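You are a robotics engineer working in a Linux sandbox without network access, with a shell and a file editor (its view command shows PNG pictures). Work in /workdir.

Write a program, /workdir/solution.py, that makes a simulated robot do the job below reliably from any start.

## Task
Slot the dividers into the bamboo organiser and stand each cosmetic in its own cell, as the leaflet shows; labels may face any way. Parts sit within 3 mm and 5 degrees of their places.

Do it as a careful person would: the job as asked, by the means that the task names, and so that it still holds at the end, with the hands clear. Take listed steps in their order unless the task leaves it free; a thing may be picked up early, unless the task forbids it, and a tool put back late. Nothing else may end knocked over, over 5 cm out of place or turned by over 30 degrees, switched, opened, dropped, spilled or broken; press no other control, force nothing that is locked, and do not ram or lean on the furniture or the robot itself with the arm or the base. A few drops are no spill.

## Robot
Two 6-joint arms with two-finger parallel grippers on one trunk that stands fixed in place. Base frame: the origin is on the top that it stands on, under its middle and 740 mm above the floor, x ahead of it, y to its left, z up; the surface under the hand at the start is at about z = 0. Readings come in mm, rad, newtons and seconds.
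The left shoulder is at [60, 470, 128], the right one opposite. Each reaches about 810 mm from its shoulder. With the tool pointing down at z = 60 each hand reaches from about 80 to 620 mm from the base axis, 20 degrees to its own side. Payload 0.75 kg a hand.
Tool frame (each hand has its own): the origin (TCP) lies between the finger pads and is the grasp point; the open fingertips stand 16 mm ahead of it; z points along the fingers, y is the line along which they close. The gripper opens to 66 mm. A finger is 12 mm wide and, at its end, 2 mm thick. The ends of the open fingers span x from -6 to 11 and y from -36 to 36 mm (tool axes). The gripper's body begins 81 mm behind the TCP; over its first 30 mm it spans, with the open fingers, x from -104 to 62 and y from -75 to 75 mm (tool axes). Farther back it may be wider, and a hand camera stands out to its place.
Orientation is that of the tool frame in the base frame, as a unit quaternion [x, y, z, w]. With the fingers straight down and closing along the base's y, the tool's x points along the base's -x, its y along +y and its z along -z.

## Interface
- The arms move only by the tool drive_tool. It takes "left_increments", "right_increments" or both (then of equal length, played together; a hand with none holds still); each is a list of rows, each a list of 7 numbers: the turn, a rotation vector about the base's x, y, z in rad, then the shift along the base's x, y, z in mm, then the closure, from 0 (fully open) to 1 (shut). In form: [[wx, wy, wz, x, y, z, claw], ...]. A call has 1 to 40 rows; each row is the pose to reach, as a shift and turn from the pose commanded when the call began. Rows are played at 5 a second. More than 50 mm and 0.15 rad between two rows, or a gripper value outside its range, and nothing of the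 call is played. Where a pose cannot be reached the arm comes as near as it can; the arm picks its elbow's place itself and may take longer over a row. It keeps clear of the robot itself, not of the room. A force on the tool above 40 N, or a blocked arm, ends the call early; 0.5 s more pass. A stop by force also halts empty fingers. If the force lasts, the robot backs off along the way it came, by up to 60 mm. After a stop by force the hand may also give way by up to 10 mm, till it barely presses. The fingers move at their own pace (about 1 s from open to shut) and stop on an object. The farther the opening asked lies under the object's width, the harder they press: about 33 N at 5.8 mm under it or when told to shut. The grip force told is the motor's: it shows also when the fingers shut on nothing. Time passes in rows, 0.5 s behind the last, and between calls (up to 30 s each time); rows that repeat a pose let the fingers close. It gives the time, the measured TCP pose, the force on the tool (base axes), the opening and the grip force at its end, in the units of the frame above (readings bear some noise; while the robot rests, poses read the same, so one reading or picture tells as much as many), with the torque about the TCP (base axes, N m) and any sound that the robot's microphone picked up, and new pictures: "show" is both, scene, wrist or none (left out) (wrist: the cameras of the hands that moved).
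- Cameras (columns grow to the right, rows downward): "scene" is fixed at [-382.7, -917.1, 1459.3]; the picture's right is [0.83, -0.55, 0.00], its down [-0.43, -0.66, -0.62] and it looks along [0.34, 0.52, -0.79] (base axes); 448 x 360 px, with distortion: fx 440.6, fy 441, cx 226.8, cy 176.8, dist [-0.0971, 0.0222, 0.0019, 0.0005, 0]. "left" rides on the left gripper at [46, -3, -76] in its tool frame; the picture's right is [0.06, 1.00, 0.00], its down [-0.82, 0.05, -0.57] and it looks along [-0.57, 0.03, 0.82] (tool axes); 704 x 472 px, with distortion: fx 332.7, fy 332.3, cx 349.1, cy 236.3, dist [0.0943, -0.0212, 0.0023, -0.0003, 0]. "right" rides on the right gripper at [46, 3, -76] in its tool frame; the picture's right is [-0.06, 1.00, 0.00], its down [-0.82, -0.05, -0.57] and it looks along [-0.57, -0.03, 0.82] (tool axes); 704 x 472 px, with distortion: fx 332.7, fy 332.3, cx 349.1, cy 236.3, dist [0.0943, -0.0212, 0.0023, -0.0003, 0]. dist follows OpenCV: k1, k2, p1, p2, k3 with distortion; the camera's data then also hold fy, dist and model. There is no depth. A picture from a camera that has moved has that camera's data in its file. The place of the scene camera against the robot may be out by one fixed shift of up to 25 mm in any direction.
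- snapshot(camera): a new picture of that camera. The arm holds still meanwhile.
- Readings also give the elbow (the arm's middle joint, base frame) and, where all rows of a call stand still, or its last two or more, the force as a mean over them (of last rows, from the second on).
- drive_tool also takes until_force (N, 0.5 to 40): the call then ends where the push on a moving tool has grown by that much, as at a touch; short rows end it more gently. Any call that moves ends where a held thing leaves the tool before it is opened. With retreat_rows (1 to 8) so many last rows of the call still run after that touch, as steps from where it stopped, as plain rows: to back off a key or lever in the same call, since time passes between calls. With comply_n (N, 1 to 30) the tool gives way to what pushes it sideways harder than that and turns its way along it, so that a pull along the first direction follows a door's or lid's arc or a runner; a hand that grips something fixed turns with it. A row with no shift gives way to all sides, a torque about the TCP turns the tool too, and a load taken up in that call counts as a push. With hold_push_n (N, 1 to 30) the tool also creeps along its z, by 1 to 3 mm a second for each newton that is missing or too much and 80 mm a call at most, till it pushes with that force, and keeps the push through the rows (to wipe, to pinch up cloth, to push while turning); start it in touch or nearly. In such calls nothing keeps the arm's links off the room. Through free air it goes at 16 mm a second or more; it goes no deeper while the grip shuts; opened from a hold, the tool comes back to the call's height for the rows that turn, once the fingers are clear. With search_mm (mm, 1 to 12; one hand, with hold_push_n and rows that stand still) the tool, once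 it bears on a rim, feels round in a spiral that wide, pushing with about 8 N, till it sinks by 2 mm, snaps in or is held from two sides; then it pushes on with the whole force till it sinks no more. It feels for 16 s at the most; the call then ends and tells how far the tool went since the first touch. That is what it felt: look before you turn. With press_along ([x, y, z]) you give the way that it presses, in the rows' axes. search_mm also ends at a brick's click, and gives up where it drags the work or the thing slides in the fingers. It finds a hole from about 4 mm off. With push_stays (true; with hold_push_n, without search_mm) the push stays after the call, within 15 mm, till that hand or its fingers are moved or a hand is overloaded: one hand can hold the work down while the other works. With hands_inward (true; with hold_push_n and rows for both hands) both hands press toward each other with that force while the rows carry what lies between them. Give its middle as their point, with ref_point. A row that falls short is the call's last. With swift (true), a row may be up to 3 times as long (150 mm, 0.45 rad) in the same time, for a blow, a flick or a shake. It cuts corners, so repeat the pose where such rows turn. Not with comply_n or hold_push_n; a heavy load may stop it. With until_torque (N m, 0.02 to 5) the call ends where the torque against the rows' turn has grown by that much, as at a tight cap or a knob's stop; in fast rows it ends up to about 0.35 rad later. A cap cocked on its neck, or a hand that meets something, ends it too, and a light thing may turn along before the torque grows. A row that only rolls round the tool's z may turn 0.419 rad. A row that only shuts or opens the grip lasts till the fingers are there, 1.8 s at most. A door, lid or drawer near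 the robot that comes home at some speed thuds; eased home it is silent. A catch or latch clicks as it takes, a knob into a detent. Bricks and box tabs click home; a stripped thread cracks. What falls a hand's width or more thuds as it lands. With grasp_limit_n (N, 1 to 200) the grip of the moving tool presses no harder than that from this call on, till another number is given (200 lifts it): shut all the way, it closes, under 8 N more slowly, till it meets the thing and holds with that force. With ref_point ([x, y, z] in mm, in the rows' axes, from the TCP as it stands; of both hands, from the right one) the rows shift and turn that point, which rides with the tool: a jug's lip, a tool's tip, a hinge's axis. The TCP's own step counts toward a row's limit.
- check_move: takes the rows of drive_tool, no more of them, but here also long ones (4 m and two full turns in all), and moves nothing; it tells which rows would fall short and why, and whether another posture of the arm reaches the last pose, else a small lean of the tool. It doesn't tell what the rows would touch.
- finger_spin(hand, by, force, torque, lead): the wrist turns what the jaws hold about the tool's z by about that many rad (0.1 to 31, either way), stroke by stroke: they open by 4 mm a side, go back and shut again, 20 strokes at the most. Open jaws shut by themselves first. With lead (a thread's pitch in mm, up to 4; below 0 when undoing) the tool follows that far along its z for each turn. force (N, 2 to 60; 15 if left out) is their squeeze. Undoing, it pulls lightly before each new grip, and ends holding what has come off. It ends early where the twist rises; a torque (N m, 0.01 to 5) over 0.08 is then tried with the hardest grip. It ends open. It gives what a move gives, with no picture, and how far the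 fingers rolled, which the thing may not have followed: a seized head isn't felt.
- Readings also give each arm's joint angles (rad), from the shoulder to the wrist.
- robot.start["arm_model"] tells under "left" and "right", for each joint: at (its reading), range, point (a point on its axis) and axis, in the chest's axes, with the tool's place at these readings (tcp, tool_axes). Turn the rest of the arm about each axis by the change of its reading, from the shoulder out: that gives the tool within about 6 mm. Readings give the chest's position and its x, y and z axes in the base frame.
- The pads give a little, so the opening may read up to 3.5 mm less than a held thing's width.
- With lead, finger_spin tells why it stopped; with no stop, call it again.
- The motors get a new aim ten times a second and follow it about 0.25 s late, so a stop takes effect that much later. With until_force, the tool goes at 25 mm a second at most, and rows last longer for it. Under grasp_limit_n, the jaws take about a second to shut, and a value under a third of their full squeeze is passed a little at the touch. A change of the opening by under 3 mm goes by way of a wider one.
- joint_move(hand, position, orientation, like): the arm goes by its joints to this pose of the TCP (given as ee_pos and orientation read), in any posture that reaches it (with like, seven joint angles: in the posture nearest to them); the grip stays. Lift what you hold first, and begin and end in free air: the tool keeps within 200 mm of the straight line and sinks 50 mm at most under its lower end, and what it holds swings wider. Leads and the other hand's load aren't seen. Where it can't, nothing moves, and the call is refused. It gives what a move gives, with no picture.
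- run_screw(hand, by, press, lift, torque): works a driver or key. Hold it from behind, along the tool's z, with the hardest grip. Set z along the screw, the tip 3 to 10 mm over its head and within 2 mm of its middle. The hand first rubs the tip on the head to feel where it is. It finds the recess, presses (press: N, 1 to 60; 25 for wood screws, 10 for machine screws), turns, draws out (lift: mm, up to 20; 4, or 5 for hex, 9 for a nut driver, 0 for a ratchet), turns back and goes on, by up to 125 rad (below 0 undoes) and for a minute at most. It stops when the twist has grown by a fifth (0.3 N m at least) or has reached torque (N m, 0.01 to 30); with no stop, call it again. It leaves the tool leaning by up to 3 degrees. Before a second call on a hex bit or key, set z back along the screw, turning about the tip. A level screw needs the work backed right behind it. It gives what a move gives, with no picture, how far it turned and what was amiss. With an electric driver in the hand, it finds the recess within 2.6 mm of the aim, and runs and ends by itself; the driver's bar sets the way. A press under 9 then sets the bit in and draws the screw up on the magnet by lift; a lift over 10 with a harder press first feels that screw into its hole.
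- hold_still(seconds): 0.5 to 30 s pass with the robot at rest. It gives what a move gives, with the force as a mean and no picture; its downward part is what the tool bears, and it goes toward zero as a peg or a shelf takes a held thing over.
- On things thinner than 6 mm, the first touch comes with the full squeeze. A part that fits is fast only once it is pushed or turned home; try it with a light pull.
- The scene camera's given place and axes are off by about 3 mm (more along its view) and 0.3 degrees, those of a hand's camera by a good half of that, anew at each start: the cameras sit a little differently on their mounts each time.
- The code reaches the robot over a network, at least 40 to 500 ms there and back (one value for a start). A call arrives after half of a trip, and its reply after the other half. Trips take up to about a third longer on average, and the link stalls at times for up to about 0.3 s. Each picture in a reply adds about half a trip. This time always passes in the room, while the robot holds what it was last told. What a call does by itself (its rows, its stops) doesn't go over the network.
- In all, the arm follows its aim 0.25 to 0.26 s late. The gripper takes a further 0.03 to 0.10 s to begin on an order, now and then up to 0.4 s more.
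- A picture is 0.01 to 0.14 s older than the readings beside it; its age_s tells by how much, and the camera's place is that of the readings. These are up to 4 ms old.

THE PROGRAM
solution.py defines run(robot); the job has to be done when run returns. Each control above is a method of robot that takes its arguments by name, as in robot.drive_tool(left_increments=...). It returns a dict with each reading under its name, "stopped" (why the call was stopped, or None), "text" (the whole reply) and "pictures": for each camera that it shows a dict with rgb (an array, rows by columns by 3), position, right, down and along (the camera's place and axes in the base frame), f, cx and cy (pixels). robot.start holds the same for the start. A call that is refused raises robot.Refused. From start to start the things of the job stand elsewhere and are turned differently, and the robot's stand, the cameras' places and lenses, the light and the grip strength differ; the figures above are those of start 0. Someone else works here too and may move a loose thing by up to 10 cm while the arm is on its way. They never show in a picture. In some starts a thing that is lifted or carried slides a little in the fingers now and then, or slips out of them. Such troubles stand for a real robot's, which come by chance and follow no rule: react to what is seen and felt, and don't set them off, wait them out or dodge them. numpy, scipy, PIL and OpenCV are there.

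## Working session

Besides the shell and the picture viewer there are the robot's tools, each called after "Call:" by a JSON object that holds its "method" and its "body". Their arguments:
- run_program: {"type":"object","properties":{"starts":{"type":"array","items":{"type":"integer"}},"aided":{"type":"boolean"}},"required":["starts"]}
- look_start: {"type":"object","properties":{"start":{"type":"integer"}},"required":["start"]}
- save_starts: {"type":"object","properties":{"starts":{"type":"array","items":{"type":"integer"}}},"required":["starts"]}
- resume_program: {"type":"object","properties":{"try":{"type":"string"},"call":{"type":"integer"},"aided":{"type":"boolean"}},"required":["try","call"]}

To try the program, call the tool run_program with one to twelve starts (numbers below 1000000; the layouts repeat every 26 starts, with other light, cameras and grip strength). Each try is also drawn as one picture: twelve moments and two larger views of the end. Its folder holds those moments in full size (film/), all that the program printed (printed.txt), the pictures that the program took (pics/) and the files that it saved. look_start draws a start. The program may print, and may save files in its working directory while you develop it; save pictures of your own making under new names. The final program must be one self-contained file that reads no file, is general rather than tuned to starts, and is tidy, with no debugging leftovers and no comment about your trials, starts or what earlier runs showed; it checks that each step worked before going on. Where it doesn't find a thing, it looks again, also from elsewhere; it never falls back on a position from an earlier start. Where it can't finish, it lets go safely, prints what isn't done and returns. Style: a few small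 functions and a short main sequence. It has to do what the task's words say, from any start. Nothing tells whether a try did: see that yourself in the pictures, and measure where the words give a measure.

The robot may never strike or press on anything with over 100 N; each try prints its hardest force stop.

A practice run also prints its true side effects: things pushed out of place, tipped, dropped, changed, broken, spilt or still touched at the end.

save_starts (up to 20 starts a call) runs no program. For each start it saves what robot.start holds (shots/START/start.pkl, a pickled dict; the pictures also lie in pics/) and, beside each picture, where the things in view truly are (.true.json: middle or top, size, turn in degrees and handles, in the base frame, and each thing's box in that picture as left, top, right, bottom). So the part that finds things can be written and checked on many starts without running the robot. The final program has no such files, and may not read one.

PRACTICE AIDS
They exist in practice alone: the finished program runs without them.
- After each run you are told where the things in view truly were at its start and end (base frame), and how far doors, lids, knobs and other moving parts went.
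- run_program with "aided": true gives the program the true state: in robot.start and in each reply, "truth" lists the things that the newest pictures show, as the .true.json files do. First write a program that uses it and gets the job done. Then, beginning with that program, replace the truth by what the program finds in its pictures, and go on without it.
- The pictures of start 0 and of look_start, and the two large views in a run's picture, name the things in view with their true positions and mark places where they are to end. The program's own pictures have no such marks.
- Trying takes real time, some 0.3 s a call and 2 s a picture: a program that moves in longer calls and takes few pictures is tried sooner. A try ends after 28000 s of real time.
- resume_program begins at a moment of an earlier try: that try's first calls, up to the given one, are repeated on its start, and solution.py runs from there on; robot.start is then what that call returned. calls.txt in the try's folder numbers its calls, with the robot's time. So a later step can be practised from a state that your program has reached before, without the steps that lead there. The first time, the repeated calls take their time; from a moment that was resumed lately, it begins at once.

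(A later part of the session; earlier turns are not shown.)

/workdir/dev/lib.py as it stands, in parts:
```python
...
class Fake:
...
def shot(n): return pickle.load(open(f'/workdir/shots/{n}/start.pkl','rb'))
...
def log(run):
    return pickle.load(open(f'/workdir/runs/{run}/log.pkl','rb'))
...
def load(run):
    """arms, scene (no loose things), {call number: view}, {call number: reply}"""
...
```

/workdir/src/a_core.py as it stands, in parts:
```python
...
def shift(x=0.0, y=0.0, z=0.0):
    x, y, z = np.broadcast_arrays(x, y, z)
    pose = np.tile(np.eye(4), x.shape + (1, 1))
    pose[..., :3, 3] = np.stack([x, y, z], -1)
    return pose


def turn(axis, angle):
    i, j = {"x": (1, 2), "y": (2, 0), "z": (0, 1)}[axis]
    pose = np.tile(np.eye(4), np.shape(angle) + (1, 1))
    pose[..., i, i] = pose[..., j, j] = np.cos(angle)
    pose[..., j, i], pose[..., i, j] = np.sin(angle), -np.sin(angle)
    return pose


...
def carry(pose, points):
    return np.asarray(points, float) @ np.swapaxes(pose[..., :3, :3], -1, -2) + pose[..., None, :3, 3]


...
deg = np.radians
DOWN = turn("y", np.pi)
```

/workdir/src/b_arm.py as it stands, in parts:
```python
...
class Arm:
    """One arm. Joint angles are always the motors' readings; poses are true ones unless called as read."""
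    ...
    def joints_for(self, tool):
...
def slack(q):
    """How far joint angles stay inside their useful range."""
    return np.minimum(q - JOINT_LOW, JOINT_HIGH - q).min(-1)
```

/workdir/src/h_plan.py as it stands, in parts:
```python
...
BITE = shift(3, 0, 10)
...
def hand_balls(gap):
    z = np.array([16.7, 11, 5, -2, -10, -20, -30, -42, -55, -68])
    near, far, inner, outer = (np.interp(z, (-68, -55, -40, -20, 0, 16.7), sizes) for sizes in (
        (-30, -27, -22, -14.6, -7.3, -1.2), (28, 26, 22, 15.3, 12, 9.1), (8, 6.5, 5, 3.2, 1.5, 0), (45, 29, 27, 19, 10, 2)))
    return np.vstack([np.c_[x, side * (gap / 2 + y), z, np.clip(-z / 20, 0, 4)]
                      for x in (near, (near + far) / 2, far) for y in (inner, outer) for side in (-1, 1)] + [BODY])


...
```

```bash
cd /workdir && cat src/i_handle.py src/z_main.py; cat dev/build.py dev/lib.py
```

```text
# ---------------------------------------------------------------- handling

# How a thing may have turned, slid across and slid along in the fingers, the smallest slips first.
SLIPS = sorted((abs(angle) + abs(across) + along, (0.1 * angle, 3.0 * across, 4.0 * along))
               for angle, across, along in product(range(-3, 4), range(-1, 2), range(5)))


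def travel(scene, arm, tool, gap=None, load=None):
    """Take the hand up, across and down to a pose; with a gap, the fingers go to it once they are up."""
    balls = hand_balls(gap or arm.gap)
    if load:
        balls = np.vstack([balls, np.c_[carry(inv(arm.tool) @ load.pose, load.shell), np.zeros(len(load.shell))]])
    way = route(scene, arm, arm.joints_for(tool), balls, load)
    if not way:
        raise Trouble(f"the {arm.side} arm has no free way")
    if gap and abs(gap - arm.gap) > 1:
        arm.follow([way.pop(0)], 30, 0)
        arm.closure = 1 - gap / OPENING
    arm.follow(way, 30, 0)


def parking(arm):
    return stance(390, -370 * arm.sign, 280, 0, 0)


def stand_by(scene, arm, rest):
    """Take an idle hand to a pose, unless it is there."""
    if not arm.is_at(rest):
        travel(scene, arm, rest, OPENING)


class Transfer:
    """One hand taking one thing to the goal of a move, while the other hand watches.

    held is the thing's pose in the tool's frame.
    """

    def __init__(self, scene, thing, move):
        self.scene, self.thing, self.move, self.arm, self.helper = scene, thing, move, move.arm, scene.partner(move.arm)
        self.seat, self.held, self.source = inv(scene.tray) @ move.goal, inv(move.grip), thing.pose @ move.spin @ move.grip

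    @property
    def goal(self):
        return self.scene.tray @ self.seat

    def tool_for(self, offset):
        """Where the tool has to be for the thing to have this offset from its goal, in the goal's axes."""
        return self.goal @ offset @ inv(self.held)

    def above(self, height):
        return shift(z=height) @ self.tool_for(np.eye(4))

    def height(self):
        return self.arm.tool[2, 3] - self.above(0)[2, 3]

    def holding(self):
        return self.arm.closure == 1 and max(self.move.width - 6, 1.5) < self.arm.gap < self.move.width + 3

    def make_way(self):
        """Park the other hand if it is near the way that this one has to go."""
        arm, helper, ends = self.arm, self.helper, np.array([self.source, self.above(0)])
        low, high = arm.joints_for(ends), arm.joints_for(shift(z=LIFT + 40) @ ends)
        way = np.vstack([low, np.linspace(arm.q, high[0], 12), np.linspace(*high, 12)])
        if room(arm, way, hand_balls(OPENING), [Limb(helper, helper.q)]).min() < 60:
            stand_by(self.scene, helper, parking(helper))

    def take(self):
        """Look at the thing from close by, grip it and lift it."""
        scene, thing, move, arm = self.scene, self.thing, self.move, self.arm
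        travel(scene, arm, self.source @ shift(z=-STAND_OFF), move.width + 2 * PLAY)
        sureness, pose = scene.confirm(thing, [scene.look(arm)])
        moved = norm((pose - thing.pose)[:3, 3])
        if sureness > 0.7 and moved < 7:
            thing.pose = pose
        elif (sureness < 0.4 or moved > 3) and not thing.doubted:
            thing.doubted = True
            raise Trouble(f"the {thing.name} is not where it was")
        self.source = thing.pose @ move.spin @ move.grip
        arm.glide(self.source, 10)
        arm.settle(self.source, 1.3, BITE, 2.5)
        arm.set_gap(0)
        note("gripped", thing.name, arm.gap, move.width, step_between(self.source, arm.tool) * SHOW, arm.force)
        if not self.holding():
            raise Trouble(f"the fingers missed the {thing.name}")
        self.held = stepped(self.held, step_between(self.held, inv(arm.tool) @ thing.pose @ move.spin) * [0, 1, 0, 1, 0, 1])
        arm.glide(move.lift @ arm.tool, 9, 0)

    def bring(self):
        """Carry the thing to above its goal, and the other hand to where it sees it."""
        scene, thing, arm = self.scene, self.thing, self.arm
        thing.pose = arm.tool @ self.held
        travel(scene, arm, self.above(LIFT), load=thing)
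        thing.pose = arm.tool @ self.held
        stand_by(scene, self.helper, vantage(scene, self.helper, thing, self.goal))

    def look(self):
        """Pictures from both hands, matched on the organiser. A hand sees its own divider edge-on, which misleads."""
        side, own = self.scene.look(self.helper), self.scene.look(self.arm)
        self.scene.track([side])
        side.camera = self.scene.track([own], search=False) @ side.camera
        return [side] if isinstance(self.thing, Divider) else [side, own]

    def inspect(self):
        """See how the thing sits in the fingers, in which it may have slid or turned."""
        thing, found = self.thing, []
        thing.pose, views, bite = self.arm.tool @ self.held, self.look(), self.arm.tool @ BITE
        for slip, (angle, across, along) in SLIPS:
            thing.pose = bite @ shift(across, 0, along) @ turn("y", angle) @ inv(BITE) @ self.held
            shares = refit(thing, views, self.scene.others(thing), (0.005, 0.06, 0.005, 2, 0.3, 2), (9, 6, 4, 3, 2), bite, quiet=True)
            found.append((shares.mean() - 0.01 * slip, thing.pose, shares))
            if max(one[0] for one in found) > 0.7 - 0.02 * slip:
                break
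        share, pose, shares = max(found, key=lambda one: one[0])
        note("in hand", thing.name, shares, found[0][0], len(found), step_between(np.eye(4), inv(bite) @ pose @ inv(self.held) @ BITE) * SHOW, self.arm.gap)
        if share > 0.3:
            self.held = inv(self.arm.tool) @ pose
        thing.pose = self.arm.tool @ self.held
        self.report("watched")

    def report(self, word):
        note(word, step_between(self.goal, self.arm.tool @ self.held) * SHOW, self.arm.force)

    def stand_down(self):
        """Let a cosmetic down on its goal. Returns whether it got there."""
        stages = [(44, 1.5, 3), (27, 2.5, 5)] * self.scene.contains(self.goal) + [(2.2, 0.8, 1.6)]
        for height, within, depth in stages:
            self.arm.glide(self.above(height), 6)
            self.report("down")
            if self.height() > height + 7:
                return False
            self.arm.settle(self.above(height), within, self.held, depth)
        self.report("settled")
        return self.height() < 6

    def slot_in(self, attempt):
        """Dip one end of a divider into its groove, push it to the wall, level it and press it home. Returns whether it went."""
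        arm, thing = self.arm, self.thing
        along, height, dip = np.array([(-1.8, 43, 7.5), (-1.4, 36.5, 7.5), (1.8, 35, 7.5), (2.4, 28, 0), (2.4, 24, 0)]).T
        ways = [self.tool_for(shift(side * along, 0, height) @ turn("y", side * dip / thing.half[0])) for side in (-1, 1)]
        ways.sort(key=lambda tools: -slack(arm.joints_for(tools)).min())
        over, dipped, pushed, level, entered = ways[attempt // 2 % 2 if slack(arm.joints_for(ways[1])).min() > 0.03 else 0]
        arm.glide(over, 7)
        arm.settle(over, 0.7, self.held, 1.3)
        self.report("over")
        arm.glide(dipped, 3, 0)
        self.report("dipped")
        for tool in pushed, level:
            arm.glide(tool, 3, 0)
            self.report("glided")
            arm.settle(tool, 0.9, self.held, 6)
            self.report("pushed")
        arm.glide(entered, 3, 0)
        self.report("entered")
        self.inspect()
        if carry(thing.pose, thing.shell[[0, -3]])[:, 2].max() > RIM - 1.5:
            return False
        arm.glide(self.above(20), 3, 0)
        self.report("lower")
        arm.settle(self.above(20), 0.8, self.held, 4)
        self.report("trimmed")
        arm.glide(self.above(-5), 3, 0)
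        self.report("home")
        return self.height() < 3

    def release(self):
        """Let go, draw back and see where the thing has stayed."""
        let_go(self.arm, self.move.width + PLAY + 2)
        self.thing.pose = self.goal
        seen = self.scene.follow(self.thing, self.look(), 0.5)
        note("PLACED", self.thing.name, seen, step_between(self.goal, self.thing.pose) * SHOW)
        if not seen:
            raise Trouble(f"the {self.thing.name} has not stayed where it was put")

    def perform(self):
        self.make_way()
        self.take()
        self.bring()
        for attempt in range(8):
            if not self.holding():
                raise Trouble(f"the {self.thing.name} has slipped out")
            self.inspect()
            if self.slot_in(attempt) if isinstance(self.thing, Divider) else self.stand_down():
                return self.release()
            note("BLOCKED")
            self.arm.glide(shift(z=LIFT - self.height()) @ self.arm.tool, 7, 0)
        raise SystemError("blocked")


def let_go(arm, gap):
    arm.set_gap(gap)
    arm.glide(arm.tool @ shift(z=-STAND_OFF), 9, 0)
# ---------------------------------------------------------------- the job

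# Where each hand's camera looks over the table from: x, y, z, yaw and tilt.
SURVEY = {
    "left": [(130, 140, 260, -30, 10), (150, 90, 230, -105, 0), (120, 160, 230, -15, 0), (180, 150, 250, 55, 0),
             (470, 300, 220, -105, 0), (420, 280, 260, -165, 10), (430, 80, 280, 180, 25)],
    "right": [(130, -170, 240, 30, 10), (140, -150, 220, 90, 5), (100, -210, 220, -30, 0), (440, -110, 280, -90, 15),
              (390, -70, 230, -45, 5), (150, -340, 270, 45, 10), (460, -410, 230, 75, 0), (430, -340, 280, 120, 10), (350, -400, 230, 150, 5)]}


def survey(arms):
    """Pictures of the whole table. Both hands have to be up, and end parked."""
    views = []
    for arm, places in (arms[1], []), (arms[0], SURVEY["left"]), (arms[1], SURVEY["right"]):
        for place in places:
            arm.follow([arm.joints_for(stance(*place))], 35, 0)
            views.append(arm.look())
        arm.follow([arm.joints_for(parking(arm))], 35, 0)
    return views


def seats_for(dividers, cosmetics):
    """Where in the organiser the leaflet wants each thing, in its order."""
    slots = [flat(x, 0, deg(90), FLOOR) for x in (PITCH / 2, -PITCH / 2)] + [flat(0, y, 0, FLOOR) for y in (-PITCH, 0, PITCH)]
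    cells = [shift(PITCH * (1 - k // 4), PITCH * (1.5 - k % 4), FLOOR) for k in range(len(cosmetics))]
    return dict(zip(dividers + cosmetics, slots + cells))


def misplaced(thing, goal):
    """How far a thing's middle is from its place; a tilt counts by what it adds at the ends."""
    middle = shift(z=thing.height / 2)
    return norm((thing.pose @ middle - goal @ middle)[:3, 3]) + 40 * leaning(thing.pose)


def take_stock(scene, arms):
    """Look over the table again and find whatever is no longer where it was."""
    for arm in arms:
        if arm.closure == 1:
            let_go(arm, arm.gap + PLAY + 2)
    for arm in sorted(arms, key=lambda one: -one.tool[2, 3]):
        stand_by(scene, arm, parking(arm))
    views = [scene.study(view) for view in survey(arms)]
    scene.track(views)
    gone = [thing for thing in scene.loose if not scene.follow(thing, views, 0.5 if scene.contains(thing.pose) else 0.8)]
    note("gone", [thing.name for thing in gone])
    if any(isinstance(thing, Divider) for thing in gone):
        raise SystemError("divider gone")
    if gone and (missing := scene.find_cosmetics(gone, views)):
        raise SystemError(str([thing.name for thing in missing]))


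def run(robot):
    arms = [Arm(robot, side) for side in ("left", "right")]
    views = survey(arms)
    scene = Scene(arms, views)
    views = [scene.study(view) for view in views]
    dividers, cosmetics = scene.find_dividers(views), [Cosmetic(name) for name in COSMETICS]
    scene.loose, scene.stands = list(dividers), [Block("stand", thing.pose, (110, 20, 12)) for thing in dividers]
    missing = scene.find_cosmetics(cosmetics, views)
    note("missing", [thing.name for thing in missing])
    seats, troubles, checked = seats_for(dividers, cosmetics), 0, False
    for _ in range(40):
        goals = {thing: scene.tray @ seat for thing, seat in seats.items()}
        for thing in dividers:
            if thing in scene.loose and misplaced(thing, goals[thing]) < 3:
                thing.pose = goals[thing]
                scene.loose.remove(thing)
                scene.fixtures.append(thing)
        todo = [thing for thing in goals if misplaced(thing, goals[thing]) > 2 + 0.3 * checked]
        if not todo and checked:
            break
        try:
            checked = not todo
            if checked:
                take_stock(scene, arms)
                note("offsets", np.array([(inv(scene.tray @ seats[thing]) @ thing.pose)[:2, 3] for thing in cosmetics]).ravel())
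                continue
            thing, move = next_move(scene, arms, todo[0], goals[todo[0]], [one for one in todo if one in cosmetics])
            note("MOVE", thing.name, move.arm.side, move.score, thing.pose[:3, 3], move.goal[:3, 3], np.degrees(leaning(np.array([thing.pose, thing.pose @ move.spin @ move.grip @ DOWN, move.goal @ move.grip @ DOWN]))))
            Transfer(scene, thing, move).perform()
        except Trouble as trouble:
            print("Trouble:", trouble)
            note("TROUBLE", trouble)
            troubles += 1
            if troubles > 4:
                break
            take_stock(scene, arms)
    print("worst %.1f" % max(misplaced(thing, scene.tray @ seats[thing]) for thing in goals))
"""build.py [main file] [--final]: concatenate the modules into solution.py"""
import sys,glob,re
args=[a for a in sys.argv[1:] if a[0]!='-']
files=sorted(glob.glob('/workdir/src/[a-y]_*.py'))+[args[0] if args else '/workdir/src/z_main.py']
text='\n\n\n'.join(open(f).read().strip('\n') for f in files)+'\n'
if '--final' in sys.argv: text=re.sub(r'(?m)^ *note\(.*\n','',text)
else:
    res=[a[9:].split(':') for a in sys.argv if a.startswith('--resume=')]
    text+='RESUME = %r\n'%((res[0][0],int(res[0][1])) if res else None,)+open('/workdir/dev/wrap.py').read()
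compile(text,'solution.py','exec'); open('/workdir/solution.py','w').write(text); print(len(text.splitlines()),'lines')
import glob,sys,pickle,json,os
sys.path.insert(0,'/workdir/dev')
for _f in sorted(glob.glob('/workdir/src/[a-y]_*.py')): exec(compile(open(_f).read(),_f,'exec'))
np.set_printoptions(precision=2,suppress=True,linewidth=200)
class Fake:
    def __init__(s,start): s.start=start
def shot(n): return pickle.load(open(f'/workdir/shots/{n}/start.pkl','rb'))
def unpack(r):
    r=dict(r); r['pictures']={k:{**p,'rgb':cv2.imdecode(p['rgb'],1)} for k,p in r['pictures'].items()}; return r
def log(run):
    return pickle.load(open(f'/workdir/runs/{run}/log.pkl','rb'))
SHOW=np.array([57.3,57.3,57.3,1,1,1])
def note(*w,skip=False):
    if os.environ.get('V') and not skip: print(*[np.round(x,2) if isinstance(x,(float,np.ndarray)) else x for x in w])
class End(Exception): pass
class Replay:
    class Refused(Exception): pass
    def __init__(s,run):
        d=log(run); s.start=unpack(d['start']); s.calls=d['calls']; s.n=0
    def __getattr__(s,name):
        def call(**k):
            if s.n>=len(s.calls): raise End
            nm,a,r=s.calls[s.n]; s.n+=1
            assert nm==name,(s.n,nm,name)
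            return unpack(r)
        return call
RUNS=['008_start0','008_start17']+['009_start%d'%n for n in (1,2,4,6,10,11,14,15,19,20,21,23)]
def survey_views(run,allv=False):
    d=log(run); F=Fake(unpack(d['start'])); arms=[Arm(F,s) for s in('left','right')]; views=[]
    for nm,a,r in d['calls']:
        if nm=='snapshot':
            A=arms[a['camera']=='right']; F.snapshot=lambda camera,r=r:unpack(r); views.append(A.look())
        else:
            for A in arms: A.read(r)
    if run.startswith('008') and not allv: views=views[:7]+views[13:22]
    return arms,views
def truth(n):
    out={}
    for m in (n%26,n%26+26):
      for f in glob.glob(f'/workdir/shots/{m}/pics/*.true.json'):
        if m!=n%26 and n<26: continue
        for t in json.load(open(f))['things']:
            if 'divider' in t['name']: out.setdefault('dividers',set()).add(tuple(t['centre']))
            else: out[t['name']]=t
    return out
def calibrated(run,allv=False):
    arms,views=survey_views(run,allv); tray,board,A=pickle.load(open('/workdir/dev/calib.pkl','rb'))[run]
    for a,e in zip(arms,A): a.error=e
    for v in views: v.align()
    return arms,views,tray,board
NAMES=['primer bottle','face mist','lip gloss','kabuki brush','red lipstick','pink lipstick','orange lipstick','blush stick','blue nail varnish','green nail varnish','yellow nail varnish']
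def true_tray(n):
    d=min(truth(n)['dividers']); return flat(295+50*round((d[0]+92-295)/50),d[1]-245,0) if len(truth(n)['dividers'])<5 and (d[0]-203)%50==0 or len(truth(n)['dividers'])==5 else None
def rectified(v,O,U,W,ur,wr,S,grid=10,gam=.7):
    u=np.arange(ur[0],ur[1],1/S); w=np.arange(wr[1],wr[0],-1/S); P=np.array(O)+u[None,:,None]*np.array(U)+w[:,None,None]*np.array(W)
    im=cv2.remap(np.uint8(255*(v.rgb[:,:,::-1]/255)**gam),v.project(P.reshape(-1,3)).reshape(len(w),len(u),2).astype(np.float32),None,cv2.INTER_CUBIC); ov=im.copy()
    if grid:
      for a in range(int(np.ceil(ur[0]/grid))*grid,ur[1],grid):
        x=int(round((a-ur[0])*S)); cv2.line(ov,(x,0),(x,im.shape[0]),(0,255,255))
      for a in range(int(np.ceil(wr[0]/grid))*grid,wr[1],grid):
        y=int(round((wr[1]-a)*S)); cv2.line(ov,(0,y),(im.shape[1],y),(0,255,255)); cv2.putText(im,str(a),(0,y+3),0,.33,(0,255,0))
    return cv2.addWeighted(im,.8,ov,.2,0)
def load(run):
    """arms, scene (no loose things), {call number: view}, {call number: reply}"""
    d=log(run); F=Fake(unpack(d['start'])); arms=[Arm(F,s) for s in('left','right')]; V={}
    for n,(nm,a,r) in enumerate(d['calls'],1):
        if nm=='snapshot':
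            A=arms[a['camera']=='right']; F.snapshot=lambda camera,r=r:unpack(r); V[n]=A.look()
        else:
            for A in arms:
                if A.side+'_increments' in a: A.read(r)
    first=list(V.values())[:16]; f=f'/workdir/runs/{run}/calib.pkl'; g=globals(); real=g['calibrate']
    if not os.path.exists(f): pickle.dump((*real(arms,first),[a.error for a in arms]),open(f,'wb'))
    tray,board,E=pickle.load(open(f,'rb'))
    for a,e in zip(arms,E): a.error=e
    for v in V.values(): v.align()
    g['calibrate']=lambda a,v:(tray,board); S=Scene(arms,first); g['calibrate']=real
    return arms,S,V,{n:c[2] for n,c in enumerate(d['calls'],1)}
def drawn(v,things,others=(),box=None,s=1):
    im=cv2.resize(np.uint8(255*(v.rgb[:,:,::-1]/255)**.7),None,fx=s,fy=s,interpolation=cv2.INTER_CUBIC)
    for t in things:
        m=t.outline((inv(v.camera)@t.pose)[None])[0][:,0]; m=m[in_sight(v,carry(v.camera,m),[t,*others])]
        for p in (v.pixels(m)+.5)*s-.5: cv2.circle(im,tuple(np.int32(np.round(p))),1,(0,255,0),-1)
    im=im[::-1,::-1]
    return im.copy() if box is None else im[int(box[1]*s):int(box[3]*s),int(box[0]*s):int(box[2]*s)].copy()
```

```bash
cd /workdir && cat dev/wrap.py dev/m_probe.py dev/q3.py dev/q4.py dev/q5.py dev/w4.py dev/smoke.py dev/ends.py; for r in 27 34 49; do grep -n -B6 -A1 TROUBLE runs/018_start$r/notes.txt | head -24; done
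```

```text
# ---------------------------------------------------------------- development log
import pickle as _pickle, time as _time, traceback as _traceback
_run = run


def _packed(reply):
    out = dict(reply)
    out["pictures"] = {k: {**p, "rgb": cv2.imencode(".png", p["rgb"])[1]} for k, p in (reply.get("pictures") or {}).items()}
    return out


def _unpacked(reply):
    return {**reply, "pictures": {k: {**p, "rgb": cv2.imdecode(p["rgb"], 1)} for k, p in reply["pictures"].items()}}


class _Logged:
    def __init__(self, robot):
        self._robot, self.start, self.Refused, self.calls, self.old = robot, robot.start, robot.Refused, [], []
        if RESUME:
            past = _pickle.load(open("/workdir/runs/%s/log.pkl" % RESUME[0], "rb"))
            self.start, self.old = _unpacked(past["start"]), past["calls"][:RESUME[1]]

    def __getattr__(self, name):
        def call(**args):
            if len(self.calls) < len(self.old):
                old = self.old[len(self.calls)]
                assert old[0] == name, ("replay differs", len(self.calls), old[0], name)
                self.calls.append(old)
                return _unpacked(old[2])
            reply = getattr(self._robot, name)(**args)
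            self.calls.append((name, args, _packed(reply)))
            return reply
        return call


_NOTES = []


SHOW = np.array([57.3, 57.3, 57.3, 1, 1, 1])


def note(*words, skip=False):
    if skip: return
    _NOTES.append("[%d] " % len(_LOG.calls) + " ".join(np.array2string(w, precision=2, suppress_small=True, max_line_width=250) if isinstance(w, np.ndarray) else "%.2f" % w if isinstance(w, float) else str(w) for w in words))


def run(robot):
    global _LOG
    _LOG = _Logged(robot)
    began = _time.process_time(), _time.time()
    try:
        _run(_LOG)
    except Exception:
        _NOTES.append(_traceback.format_exc())
        print(_traceback.format_exc()[-200:])
    finally:
        print("calls %d pics %d cpu %.0f real %.0f" % (len(_LOG.calls), sum(len(c[2]["pictures"]) for c in _LOG.calls), _time.process_time() - began[0], _time.time() - began[1]))
        _pickle.dump(dict(start=_packed(robot.start), calls=_LOG.calls), open("log.pkl", "wb"))
        open("notes.txt", "w").write("\n".join(_NOTES) + "\n")
def run(robot):
    arm = Arm(robot, "right"); out = []
    rng = np.random.default_rng(int(abs(robot.start["right_ee_pos"][0]) * 10))
    here = shift(*robot.start["right_ee_pos"]); here[:3, :3] = Rotation.from_quat(robot.start["right_orientation"]).as_matrix()
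    while len(out) < 260:
        phi, z, tilt, lat, roll = rng.uniform(0.1, 1.7), rng.uniform(10, 170), rng.uniform(-0.5, 0.9), rng.normal() * 0.25, rng.uniform(-2.6, 2.6)
        if rng.random() < 0.3: lat = 0
        rs = np.arange(260, 69, -8.0)
        poses = flat(60, -470, phi) @ shift(rs, 0, z) @ turn("y", tilt) @ turn("x", lat) @ DOWN @ turn("z", roll)
        if slack(arm.joints_for(poses[:8])).min() < 0.03: continue
        rows = [[*map(float, step_between(here, p)), 0.5] for p in poses]
        try: reply = robot.check_move(right_increments=rows)
        except robot.Refused as e: print(e); continue
        out.append((poses, reply["text"]))
    _pickle.dump(out, open("probe.pkl", "wb")); print(out[0][1][:600])
from lib import *
import re,collections
out=pickle.load(open('/workdir/runs/019_start0/probe.pkl','rb')); A=Arm(Fake(shot(0)),'right')
C=collections.Counter(); D=[]
for poses,t in out:
    m=re.search(r'\(row (\d+): ([^;]*);',t)
    C[(m[2],int(m[1])>1) if m else t[:60]]+=1
    if m and int(m[1])>1 and 'body' in m[2]: D.append((poses[int(m[1])-2],poses[int(m[1])-1]))
for k,v in C.most_common(): print(v,k)
D=np.array(D); pickle.dump(D,open('body.pkl','wb'))
q=A.joints_for(D[:,0]); sh=A.shoulder[:3,3]
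T=np.c_[np.hypot(*(D[:,0,:2,3]-sh[:2]).T),D[:,0,2,3],q[:,1:],np.degrees(leaning(D[:,0]@DOWN))]
print(T[np.argsort(T[:,1])][::3])
from lib import *
import re
from scipy.optimize import minimize
out=pickle.load(open('/workdir/runs/019_start0/probe.pkl','rb')); A=Arm(Fake(shot(0)),'right'); D=pickle.load(open('body.pkl','rb'))
OK=np.array([p[k] for p,t in out if 'every row' in t for k in range(12,24)]); OK=OK[slack(A.joints_for(OK))>0]
base=shift(60,-470)
for name,T in (('present',Round('s',base,[(0,12,105,105,None),(12,180,68,68,None)])),):
    for part,B in (('all',hand_balls(33)),('fingers',hand_balls(33)[:120]),('body',BODY)):
        f=lambda P:(T.distance(carry(P,B[:,:3]))-B[:,3]).min(-1)
        print(name,part,'last ok',np.percentile(f(D[:,0]),[0,10,50,90,100]),'first bad',np.percentile(f(D[:,1]),[0,10,50,90,100]),'ok',np.percentile(f(OK),[0,1,10]))
# capsule on the hand against a capsule on the base
def seg(P,p):
    z=np.linspace(p[0],p[1],12); pts=carry(inv(base)@P,np.c_[0*z+p[3],0*z,z]); 
    return np.hypot(np.hypot(pts[...,0],pts[...,1]),np.maximum(pts[...,2]-p[2],0)).min(-1)
def cost(p):
    a,b=seg(D[:,0],p),seg(D[:,1],p); r=np.median(np.r_[a,b])
    return np.mean(np.abs((a+b)/2-r))
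r=minimize(cost,[-150,0,80,0],method='Nelder-Mead'); print(r.x,r.fun); a,b=seg(D[:,0],r.x),seg(D[:,1],r.x); print(np.percentile(a,[0,10,50,90,100]),np.percentile(b,[0,10,50,90,100]),np.percentile(seg(OK,r.x),[0,1,10]))
for top in 60,80,100,120:
  for R in 68,:
    T=Round('s',base,[(0,top,R,R,None)]); B=hand_balls(33); f=lambda P:(T.distance(carry(P,B[:,:3]))-B[:,3]).min(-1)
    print(top,R,'last ok',np.percentile(f(D[:,0]),[0,10,50,90,100]),'first bad',np.percentile(f(D[:,1]),[0,10,50,90,100]),'ok',np.percentile(f(OK),[0,1,10]))
from lib import *
import re
from scipy.optimize import minimize
out=pickle.load(open('/workdir/runs/019_start0/probe.pkl','rb')); A=Arm(Fake(shot(0)),'right'); D=pickle.load(open('body.pkl','rb'))
OK=np.array([p[k] for p,t in out if 'every row' in t for k in range(12,24)]); OK=OK[slack(A.joints_for(OK))>0]
M=D[:,0].copy(); M[:,:3,3]=(D[:,0,:3,3]+D[:,1,:3,3])/2
base=shift(60,-470); B=hand_balls(33)
P=carry(inv(base)@M,B[:,:3]); r=np.hypot(P[...,0],P[...,1])-B[:,3]
im=np.full((800,1500,3),255,np.uint8)
for X,col in ((carry(inv(base)@OK,B[:,:3]),(200,200,200)),(carry(inv(base)@D[:,0],B[:,:3]),(120,120,120))):
  for p in X:
    for b,x in zip(B,p):
        cv2.circle(im,(int(3*np.hypot(*x[:2])),int(780-3*x[2])),max(1,int(3*b[3])),col if b[3]<5 else (230,200,170),1)
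T=Round('s',base,[(0,70,68,68,None)]); c=T.distance(carry(M,B[:,:3]))-B[:,3]; k=c.argmin(1)
for p,j,cc in zip(P,k,c.min(1)):
    x=p[j]; cv2.circle(im,(int(3*np.hypot(*x[:2])),int(780-3*x[2])),4,(0,0,255) if j<120 else (255,0,0),-1)
    if x[2]<90: cv2.circle(im,(int(900+3*x[0]),int(700-3*x[1])),4,(0,int(np.clip(3*x[2],0,255)),255) if j<120 else (255,0,0),-1)
for v in range(0,260,20): cv2.putText(im,str(v),(3*v,795),0,.4,(0,0,0)); cv2.putText(im,str(v),(0,780-3*v),0,.4,(0,0,0)); cv2.circle(im,(900,700),3*v,(220,220,220))
cv2.imwrite('/workdir/v/p.png',im)
from w2 import *
def dry(n):
    arms,S,D,C=world(n); out=[]; todo=goals(S,D,C)
    for a in arms: a.q=a.joints_for(stance(390,-370*a.sign,280,0,0))
    import lib
    exec(open('/workdir/src/i_handle.py').read(),lib.__dict__)
    class Bot: pass
    cnt={'n':0}
    def follow(self,path,*a): self.q=np.array(path[-1]); cnt['n']+=1
    lib.Arm.follow=follow
    for k,(th,goal) in enumerate(todo):
        for it in range(5):
            try: who,m=next_move(S,arms,th,goal,[t for t,_ in todo[k:] if t in C])
            except Trouble as e: out.append('FAIL '+th.name); th.pose=goal; break
            T=lib.Transfer(S,who,m); a=m.arm; fin=who is th and norm(m.goal[:3,3]-goal[:3,3])<1; tag=who.name[:4]+('' if fin else '>')+a.side[0].upper()
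            try:
                q0=T.helper.q.copy(); T.make_way(); tag+='p'*bool(norm(q0-T.helper.q)>0)
                lib.travel(S,a,T.source@shift(z=-STAND_OFF),m.width+14); a.gap=m.width; a.q=a.joints_for(m.lift@T.source); q0=T.helper.q.copy(); T.bring()
                r=T.helper.tool; r=None if r[2,3]>200 else r
                tag+='-none' if r is None else ('%.0f'%(np.degrees(np.arctan2(-r[1,0],-r[0,0]))*T.helper.sign-50)).replace('-0','0')
            except Trouble as e: tag+='!!'+str(e)
            out.append(tag); a.q=a.joints_for(T.above(0)@shift(z=-STAND_OFF)); who.pose=m.goal
            if fin: break
    print(n,cnt['n'],*out,flush=True)
for n in map(int,sys.argv[1:]): dry(n)
"""smoke.py RUN [last call]: run the current sources against a logged try, leniently (catches exceptions only)"""
from lib import *
exec(open('/workdir/src/z_main.py').read())
class Lenient(Replay):
    def __getattr__(s,name):
        def call(**k):
            if s.n>=min(len(s.calls),LAST): raise End
            if name=='snapshot':
                while not(s.calls[s.n][0]==name and s.calls[s.n][1]==k):
                    s.n+=1
                    if s.n>=len(s.calls): raise End
                s.n+=1; return unpack(s.calls[s.n-1][2])
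            key=[x for x in k if 'increments' in x][0]
            if key in s.calls[s.n][1]: s.n+=1
            m=s.n-1
            while key not in s.calls[m][1]: m-=1
            return unpack(s.calls[m][2])
        return call
LAST=int(sys.argv[2]) if len(sys.argv)>2 else 9999
ROB=Lenient(sys.argv[1])
try: run(ROB)
except End: print('end at',ROB.n)
"""True end positions as reported: five dividers, eleven cosmetics."""
import numpy as np
ENDS={
'017_start5':"318 -30 274 -30 295 -74 296 -30 296 14 340 34 339 -7 339 -51 340 -96 295 35 295 -9 296 -51 295 -96 253 37 251 -10 251 -52",
'017_start17':"367 18 323 18 346 -26 346 18 346 62 390 85 389 41 390 -4 390 -46 346 87 345 40 345 -3 346 -47 301 85 301 42 302 -4",
'017_start2':"366 18 323 18 345 -26 345 18 345 62 387 86 387 40 390 -3 388 -47 344 86 346 42 344 -3 345 -47 301 85 301 40 300 -3",
'017_start14':"365 72 321 73 343 29 343 72 344 116 387 139 386 95 387 51 389 8 342 139 340 95 342 50 343 7 298 139 297 95 300 51",
'017_start3':"366 70 322 70 344 25 343 70 344 114 388 135 388 90 388 49 387 4 345 135 344 93 343 49 341 3 300 137 298 92 299 48",
}
def true_offsets(run,yaw=None):
    a=np.array(ENDS[run].split(),float).reshape(-1,2); d,c=a[:5],a[5:]
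    centre=d.mean(0)
    if yaw is None:
        nom=np.round((d-centre)/22)*22; e=d-centre-nom
        yaw=(nom[:,0]*e[:,1]-nom[:,1]*e[:,0]).sum()/(nom**2).sum()
    R=np.array([[np.cos(yaw),-np.sin(yaw)],[np.sin(yaw),np.cos(yaw)]])
    cells=np.array([(44*(1-k//4),44*(1.5-k%4)) for k in range(11)])
    return (c-centre)@R-cells,centre,yaw
397-[447] confirm blue nail varnish 1.09 1.09 [ 0.   -0.    0.    0.49  0.6   0.  ]
398-[447] PLACED blue nail varnish True [ 0.   -0.    0.    0.49  0.6   0.  ]
399-[447] MOVE green nail varnish right 37.50 [ 157.33 -382.56   -0.  ] [296.63  44.25  16.  ] [ 0. 20. 20.]
400-[447] route 22 0 [299.23  88.51 240.  ] [390. 370. 280.]
401-[449] route 22 0 [ 181.34 -170.96  240.  ] [ 179.87 -388.6   240.  ]
402-[452] confirm green nail varnish 1.19 1.19 [-0.    0.    0.    0.12  0.29  0.  ]
403:[453] TROUBLE the right arm stopped short (out of reach)
404-[453] route 22 0 [ 175.14 -387.23  240.  ] [ 390. -370.  280.]
--
415-[491] confirm kabuki brush 1.05 1.05 [-0.   -0.   -0.    0.04  0.04  0.  ]
416-[491] confirm blush stick 1.28 1.28 [-0.    0.    0.   -0.09  0.16 -0.  ]
417-[491] gone []
418-[491] MOVE green nail varnish right 37.50 [ 157.2  -382.44    0.  ] [296.54  43.9   16.  ] [ 0. 20. 20.]
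419-[491] route 22 0 [ 386.22 -369.84  276.35] [ 179.74 -388.48  240.  ]
420-[494] confirm green nail varnish 1.26 1.26 [-0.    0.    0.    0.01  0.46  0.  ]
421:[495] TROUBLE the right arm stopped short (out of reach)
422-[495] route 22 0 [ 172.37 -386.89  240.  ] [ 390. -370.  280.]
--
433-[532] confirm kabuki brush 1.03 1.03 [-0.   -0.   -0.   -0.11  0.04  0.  ]
434-[532] confirm blush stick 1.30 1.30 [ 0.    0.    0.    0.03  0.03 -0.  ]
435-[532] gone []
436-[532] MOVE green nail varnish right 37.50 [ 157.18 -382.51   -0.  ] [296.6   43.84  16.  ] [ 0. 20. 20.]
437-[532] route 22 0 [ 387.34 -368.79  277.18] [ 179.73 -388.55  240.  ]
438-[535] confirm green nail varnish 1.34 1.34 [-0.    0.    0.    0.23  0.46  0.  ]
260-[298] refit rim [-0.    0.    0.09 -0.47 -0.55 -0.02] [0.   0.   0.09 0.07 0.31 0.15] [0.92]
261-[298] confirm lip gloss 0.88 0.88 [ 0.   -0.   -0.    0.05 -0.49  0.  ]
262-[298] PLACED lip gloss True [ 0.   -0.   -0.    0.05 -0.49  0.  ]
263-[298] MOVE kabuki brush right 40.65 [ 151.3  -369.86   -0.  ] [335.24 -96.47  16.  ] [ 0. 10. 10.]
264-[298] route 22 0 [334.31 -49.39 240.  ] [ 164.22 -366.4   240.  ]
265-[301] confirm kabuki brush 0.97 0.97 [-0.    0.   -0.    0.47  0.27 -0.  ]
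266:[302] TROUBLE the right arm stopped short (out of reach)
267-[302] route 8 0 [159.54 123.99 240.  ] [390. 370. 280.]
--
298-[361] refit rim [ 0.    0.   -0.01  0.63  0.53  0.28] [0.   0.   0.09 0.07 0.23 0.17] [0.96]
299-[361] confirm face mist 1.02 1.02 [ 0.    0.   -0.   -0.08 -0.39  0.  ]
300-[361] PLACED face mist True [ 0.    0.   -0.   -0.08 -0.39  0.  ]
301-[361] MOVE kabuki brush right 40.65 [ 151.33 -369.91   -0.  ] [336.01 -95.76  16.  ] [ 0. 10. 10.]
302-[361] route 22 0 [309.46 -54.13 240.  ] [ 164.25 -366.45  240.  ]
303-[364] confirm kabuki brush 0.93 0.93 [-0.    0.   -0.    0.13  0.23 -0.  ]
304:[365] TROUBLE the right arm stopped short (out of reach)
305-[365] route 8 0 [159.08 125.47 240.  ] [390. 370. 280.]
--
317-[404] confirm kabuki brush 1.39 1.39 [-0.   -0.    0.   -0.08 -0.16 -0.  ]
318-[404] confirm blush stick 1.23 1.23 [ 0.   -0.    0.    0.15 -0.03  0.  ]
319-[404] gone []
320-[404] MOVE kabuki brush right 40.65 [ 151.39 -369.84   -0.  ] [335.56 -95.86  16.  ] [ 0. 10. 10.]
321-[404] route 22 0 [ 388.32 -370.83  276.22] [ 164.3  -366.38  240.  ]
322-[407] confirm kabuki brush 0.91 0.91 [-0.   -0.    0.    0.3   0.44 -0.  ]
233-[240] confirm short divider 0.89 0.89 [-0.   -0.21  0.   -0.   -0.04 -0.52]
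234-[240] PLACED short divider True [-0.   -0.21  0.   -0.   -0.04 -0.52]
235-[240] MOVE primer right 35.85 [  85.39 -352.2     0.  ] [344.6   93.03  16.  ] [ 0. 30. 30.]
236-[240] route 22 0 [300.25  69.72 240.  ] [390. 370. 280.]
237-[242] route 22 0 [ 165.95 -130.81  240.  ] [ 108.44 -329.15  240.  ]
238-[245] confirm primer 1.34 1.34 [-0.    0.   -0.    0.01  0.05  0.  ]
239:[246] TROUBLE the right arm stopped short (out of reach)
240-[246] route 22 0 [  95.28 -345.97  240.  ] [ 390. -370.  280.]
--
251-[284] confirm kabuki brush 1.30 1.30 [ 0.    0.    0.    0.23 -0.09  0.  ]
252-[284] confirm blush stick 1.36 1.36 [-0.    0.    0.   -0.11 -0.3   0.  ]
253-[284] gone []
254-[284] MOVE primer right 35.85 [  85.46 -352.05    0.  ] [344.35  93.04  16.  ] [ 0. 30. 30.]
255-[284] route 22 0 [ 385.82 -368.74  276.05] [  62.41 -329.    240.  ]
256-[287] confirm primer 1.23 1.23 [ 0.   -0.   -0.   -0.32 -0.89 -0.  ]
257:[288] TROUBLE the right arm stopped short (out of reach)
258-[288] route 22 0 [  66.74 -340.57  240.  ] [ 390. -370.  280.]
--
269-[326] confirm kabuki brush 1.33 1.33 [ 0.    0.    0.   -0.05  0.08  0.  ]
270-[326] confirm blush stick 1.36 1.36 [-0.    0.    0.    0.07  0.13  0.  ]
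271-[326] gone []
272-[326] MOVE primer right 35.85 [  85.33 -352.1     0.  ] [344.39  93.02  16.  ] [ 0. 30. 30.]
273-[326] route 22 0 [ 393.2  -371.92  276.46] [ 113.56 -335.8   240.  ]
274-[329] confirm primer 1.21 1.21 [-0.    0.    0.    0.15 -0.02  0.  ]
```

```bash
cd /workdir/dev && export OMP_NUM_THREADS=1 OPENBLAS_NUM_THREADS=1 && cat > q6.py <<'E'
from lib import *
from scipy.optimize import differential_evolution
out=pickle.load(open('/workdir/runs/019_start0/probe.pkl','rb')); A=Arm(Fake(shot(0)),'right'); D=pickle.load(open('body.pkl','rb'))
print([t for p,t in out if 'body' in t][0])
OK=np.array([p[k] for p,t in out if 'every row' in t for k in range(12,24)]); OK=OK[slack(A.joints_for(OK))>0]
base=shift(60,-470)
def dist(P,kind,p):
    x,y,z=np.moveaxis(P,-1,0)
    if kind=='cyl':
        o=np.hypot(x-p[2],y-p[3])-p[0]; h=z-p[1]
        return np.hypot(np.maximum(o,0),np.maximum(h,0))+np.minimum(np.maximum(o,h),0)
    if kind=='box':
        b=np.stack([np.abs(x-p[2])-p[0],np.abs(y)-p[3]-p[0],z-p[1]],-1)
        return norm(np.maximum(b,0),axis=-1)+np.minimum(b.max(-1),0)
for gap in 0,33,66:
  B=hand_balls(gap); grp=np.r_[np.zeros(120),np.ones(18),2,2,3*np.ones(6),4*np.ones(4)].astype(int)
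  Pa,Pb=(carry(inv(base)@X,B[:,:3]) for X in (D[:,0],D[:,1]))
  for kind in 'cyl','box':
    def ev(p):
        m=p[4:][grp]+B[:,3]
        return (dist(Pa,kind,p)-m).min(-1),(dist(Pb,kind,p)-m).min(-1)
    def cost(p):
        a,b=ev(p); return np.mean(np.maximum(-a,0)+np.maximum(b,0))
    r=differential_evolution(cost,[(30,130),(20,130),(-60,30),(-30,30)]+[(-20,50)]*5,maxiter=80,popsize=8,seed=0,polish=False)
    a,b=ev(r.x); print(gap,kind,r.x,round(r.fun,2),np.percentile(a,[0,5,50]),np.percentile(b,[50,95,100]),flush=True)
E
timeout 500 python q6.py
```

```text
right hand would fall short: row 17, 18, 19, 20, 21, 22, 23, 24 (row 17: the arm would meet the robot's body; short by 8.0 mm and 0.0 rad; no clear posture reaches the last pose from here)
0 cyl [124.79  70.08 -20.94 -28.15  33.22   7.97 -17.04  15.24  22.44] 6.43 [-37.61 -18.75   2.78] [-2.33 12.67 36.22]
0 box [61.18 62.05  2.19  2.36 49.8  28.06 24.28 -1.09 10.71] 9.0 [-32.67 -20.58   3.09] [-2.14 18.21 32.94]
33 cyl [ 86.39  55.32  -8.41 -17.15  49.12  12.14  28.49  -5.53  41.06] 4.44 [-30.21 -14.18   2.86] [-2.85  8.51 33.18]
33 box [ 62.86  57.82  -7.34  -8.32  49.35  33.79 -10.22  47.83   1.21] 6.31 [-26.91 -13.67   3.97] [-1.46 16.19 30.48]
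66 cyl [ 65.34  52.4   -0.75  -4.36  49.94  21.29  36.62  39.5  -19.88] 3.76 [-20.07 -11.88   2.24] [-3.83  7.45 33.38]
66 box [ 60.    54.52  -7.95 -10.8   49.35  31.69  43.    48.29  11.98] 4.56 [-20.19 -13.11   2.56] [-3.76 11.02 31.84]
```

```bash
cd /workdir/dev && export OMP_NUM_THREADS=1 OPENBLAS_NUM_THREADS=1 && cat > q7.py <<'E'
from lib import *
from scipy.optimize import differential_evolution
out=pickle.load(open('/workdir/runs/019_start0/probe.pkl','rb')); A=Arm(Fake(shot(0)),'right'); D=pickle.load(open('body.pkl','rb'))
base=shift(60,-470)
def dist(P,p):
    x,y,z=np.moveaxis(P,-1,0)
    o=np.hypot(x-p[2],y-p[3])-p[0]; h=z-p[1]
    return np.hypot(np.maximum(o,0),np.maximum(h,0))+np.minimum(np.maximum(o,h),0)
La,Lb=inv(base)@D[:,0],inv(base)@D[:,1]
for n in 1,2,3:
    def ev(p):
        B=p[4:].reshape(n,4); B=np.vstack([B,B*[1,-1,1,1]])
        return [(dist(carry(L,B[:,:3]),p)-B[:,3]).min(-1) for L in (La,Lb)]
    def cost(p):
        a,b=ev(p); return np.mean(np.maximum(-a,0)+np.maximum(b,0))
    for seed in 0,1:
        r=differential_evolution(cost,[(0,130),(0,130),(-40,30),(-30,30)]+[(-100,60),(0,80),(-200,20),(0,140)]*n,maxiter=300,popsize=8,seed=seed,polish=False)
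        a,b=ev(r.x); print(n,r.x,round(r.fun,2),np.percentile(a,[0,5,50]),np.percentile(b,[50,95,100]),flush=True)
E
timeout 550 python q7.py
```

```text
1 [ 25.69  35.13   3.84   5.15  -3.32  13.26 -38.06 131.14] 4.36 [-22.41 -12.19   2.46] [-2.31 11.44 29.16]
1 [ 24.17  37.14   6.53   8.83  -3.73  16.37 -35.61 125.19] 4.35 [-20.51 -11.91   2.74] [-2.63 11.93 29.79]
2 [ 34.92  42.12   2.09   4.07  -5.96  24.84 -85.94 130.64  -0.08  23.26 -19.14 103.98] 3.39 [-16.61 -11.11   2.13] [-3.53  8.24 27.95]
2 [ 36.05  37.51   1.18   0.84   0.98  21.95 -13.1  102.99  -6.3   29.2  -73.98 127.13] 3.36 [-16.67 -10.2    2.5 ] [-2.68  8.42 28.61]
3 [ 39.45  42.51   2.37   2.71   5.02  29.93 -93.24  36.58   2.71  26.25  -8.97  91.89  -7.84  27.5  -74.53 121.45] 3.33 [-16.96 -10.19   2.53] [-3.14  7.86 28.59]
3 [ 29.65  40.17   5.39   5.69  -5.51  27.37 -75.01 127.6    3.39  28.32  -8.44  96.82  -6.83  68.38 -61.42  45.43] 3.34 [-17.   -10.98   2.5 ] [-3.29  7.44 25.44]
```

```bash
cd /workdir/dev && export OMP_NUM_THREADS=1 OPENBLAS_NUM_THREADS=1 && cat > q8.py <<'E'
from lib import *
import re
base=shift(60,-470)
def model(T):
    P=carry(inv(base)@T,[(0,22,-13),(0,-22,-13),(0,29,-75),(0,-29,-75)])
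    o=np.hypot(P[...,0],P[...,1])-36; h=P[...,2]-37.5
    return (np.hypot(np.maximum(o,0),np.maximum(h,0))-[103,103,127,127]).min(-1)
for run in '018_start27','018_start34','018_start49':
    d=log(run)
    for n,(nm,a,r) in enumerate(d['calls'],1):
        if 'out of reach' in r['text']:
            T=shift(*r['right_ee_pos']); T[:3,:3]=Rotation.from_quat(r['right_orientation']).as_matrix()
            print(run,n,(inv(base)@T)[:3,3],T[:3,2],T[:3,1],model(T),r['right_finger_gap'],len(a['right_increments']),re.search(r'out of reach[^\n]*',r['text'])[0][:200])
A=Arm(Fake(shot(0)),'right')
for pos,zs in ((85,-352),(82,50)),((157,-382),(56,49)),((151,-370),(72,40)):
  for z in zs:
    tilts=np.arange(-60,61,10.0); sp=np.arange(0,360,15.0)
    T=shift(*pos)@turn('z',deg(sp))[:,None]@shift(z=z)@turn('y',deg(tilts))@DOWN@inv(BITE)
    ok=slack(A.joints_for(T))>0.03; m=np.where(ok,model(T),-99)
    print(pos,z,m.max(0).round())
E
python q8.py
```

```text
018_start27 453 [117.3  79.2  87.1] [-0.33  0.06 -0.94] [ 0.28  0.96 -0.04] 9.111586537311567 31.1 10 out of reach, approached as far as the arm can: row 4 (row 4: the arm would meet the robot's body; short by 9.0 mm and 0.0 rad)
018_start27 495 [114.7  79.6  95.5] [-0.34  0.04 -0.94] [ 0.27  0.96 -0.05] 12.760338464410609 31.1 10 out of reach, approached as far as the arm can: row 2 (row 2: the arm would meet the robot's body; short by 6.0 mm and 0.0 rad)
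018_start27 536 [113.7  79.3  96.1] [-0.35  0.05 -0.94] [ 0.27  0.96 -0.05] 12.304922591446129 31.1 11 out of reach, approached as far as the arm can: row 3 (row 3: the arm would meet the robot's body; short by 9.0 mm and 0.0 rad)
018_start27 577 [114.2  79.9  95.6] [-0.35  0.05 -0.93] [ 0.28  0.96 -0.05] 12.492145864678392 31.1 10 out of reach, approached as far as the arm can: row 2 (row 2: the arm would meet the robot's body; short by 7.0 mm and 0.0 rad)
018_start27 618 [115.   78.   96.3] [-0.35  0.05 -0.94] [ 0.27  0.96 -0.05] 12.916126224865309 31.1 11 out of reach, approached as far as the arm can: row 2 (row 2: the arm would meet the robot's body; short by 3.0 mm and 0.0 rad)
018_start34 302 [ 96.5 102.2  86.5] [-0.18 -0.06 -0.98] [-0.26  0.97 -0.01] 11.841482031137247 48.0 10 out of reach, approached as far as the arm can: row 7 (row 7: the arm would meet the robot's body; short by 8.0 mm and 0.0 rad)
018_start34 365 [ 96.9 102.5  87.2] [-0.19 -0.07 -0.98] [-0.26  0.97 -0.02] 12.790139312024323 47.8 10 out of reach, approached as far as the arm can: row 7 (row 7: the arm would meet the robot's body; short by 8.0 mm and 0.0 rad)
018_start34 408 [ 96.2 100.8  97.7] [-0.19 -0.07 -0.98] [-0.26  0.97 -0.02] 17.584278309931975 47.8 10 out of reach, approached as far as the arm can: row 5 (row 5: the arm would meet the robot's body; short by 7.0 mm and 0.0 rad)
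018_start34 450 [ 96.7 100.8  97.2] [-0.19 -0.07 -0.98] [-0.26  0.97 -0.02] 17.631975000342663 47.8 10 out of reach, approached as far as the arm can: row 5 (row 5: the arm would meet the robot's body; short by 7.0 mm and 0.0 rad)
018_start34 492 [ 96.4 100.8  97.5] [-0.19 -0.07 -0.98] [-0.26  0.97 -0.02] 17.655171825441386 47.8 10 out of reach, approached as far as the arm can: row 5 (row 5: the arm would meet the robot's body; short by 8.0 mm and 0.0 rad)
018_start49 246 [ 35.8 118.2  97.4] [-0.36 -0.38 -0.85] [-0.65  0.75 -0.06] 7.683237940966066 38.9 10 out of reach, approached as far as the arm can: row 7 (row 7: the arm would meet the robot's body; short by 8.0 mm and 0.0 rad)
018_start49 288 [ 10.8 125.6 105.2] [ 0.38 -0.37 -0.84] [-0.75 -0.66 -0.05] 8.766155138421155 38.9 10 out of reach, approached as far as the arm can: row 5 (row 5: the arm would meet the robot's body; short by 6.0 mm and 0.0 rad)
018_start49 330 [ 42.2 117.1  99.9] [-0.44 -0.27 -0.86] [-0.43  0.9  -0.06] 6.5673299452029 38.9 10 out of reach, approached as far as the arm can: row 6 (row 6: the arm would meet the robot's body; short by 8.0 mm and 0.017 rad)
018_start49 372 [ 14.  123.9 106.2] [ 0.37 -0.38 -0.85] [-0.76 -0.65 -0.05] 8.37306971267779 38.9 10 out of reach, approached as far as the arm can: row 5 (row 5: the arm would meet the robot's body; short by 6.0 mm and 0.0 rad)
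018_start49 414 [ 39.2 115.7  99.4] [-0.44 -0.27 -0.85] [-0.44  0.9  -0.06] 4.395479158924019 38.9 10 out of reach, approached as far as the arm can: row 6 (row 6: the arm would meet the robot's body; short by 7.0 mm and 0.0 rad)
(85, -352) 82 [-4.  2.  1.  3.  2.  5.  8. 11. 13. 15. 16. 16. 16.]
(85, -352) 50 [-26. -20. -15. -14. -15. -11.  -8.  -4.  -1.   1.   3.   5.   6.]
(157, -382) 56 [-8. -4. -4. -2. -3.  0.  4.  7. 10. 13. 15. 16. 17.]
(157, -382) 49 [-13.  -7.  -6.  -5.  -6.  -2.   2.   5.   8.  11.  13.  15.  16.]
(151, -370) 72 [ 2.  8.  7.  9.  8. 12. 15. 18. 21. 23. 24. 25. 26.]
(151, -370) 40 [-15.  -5.  -5.  -3.  -4.  -3.   3.   7.  10.  13.  15.  17.  19.]
```

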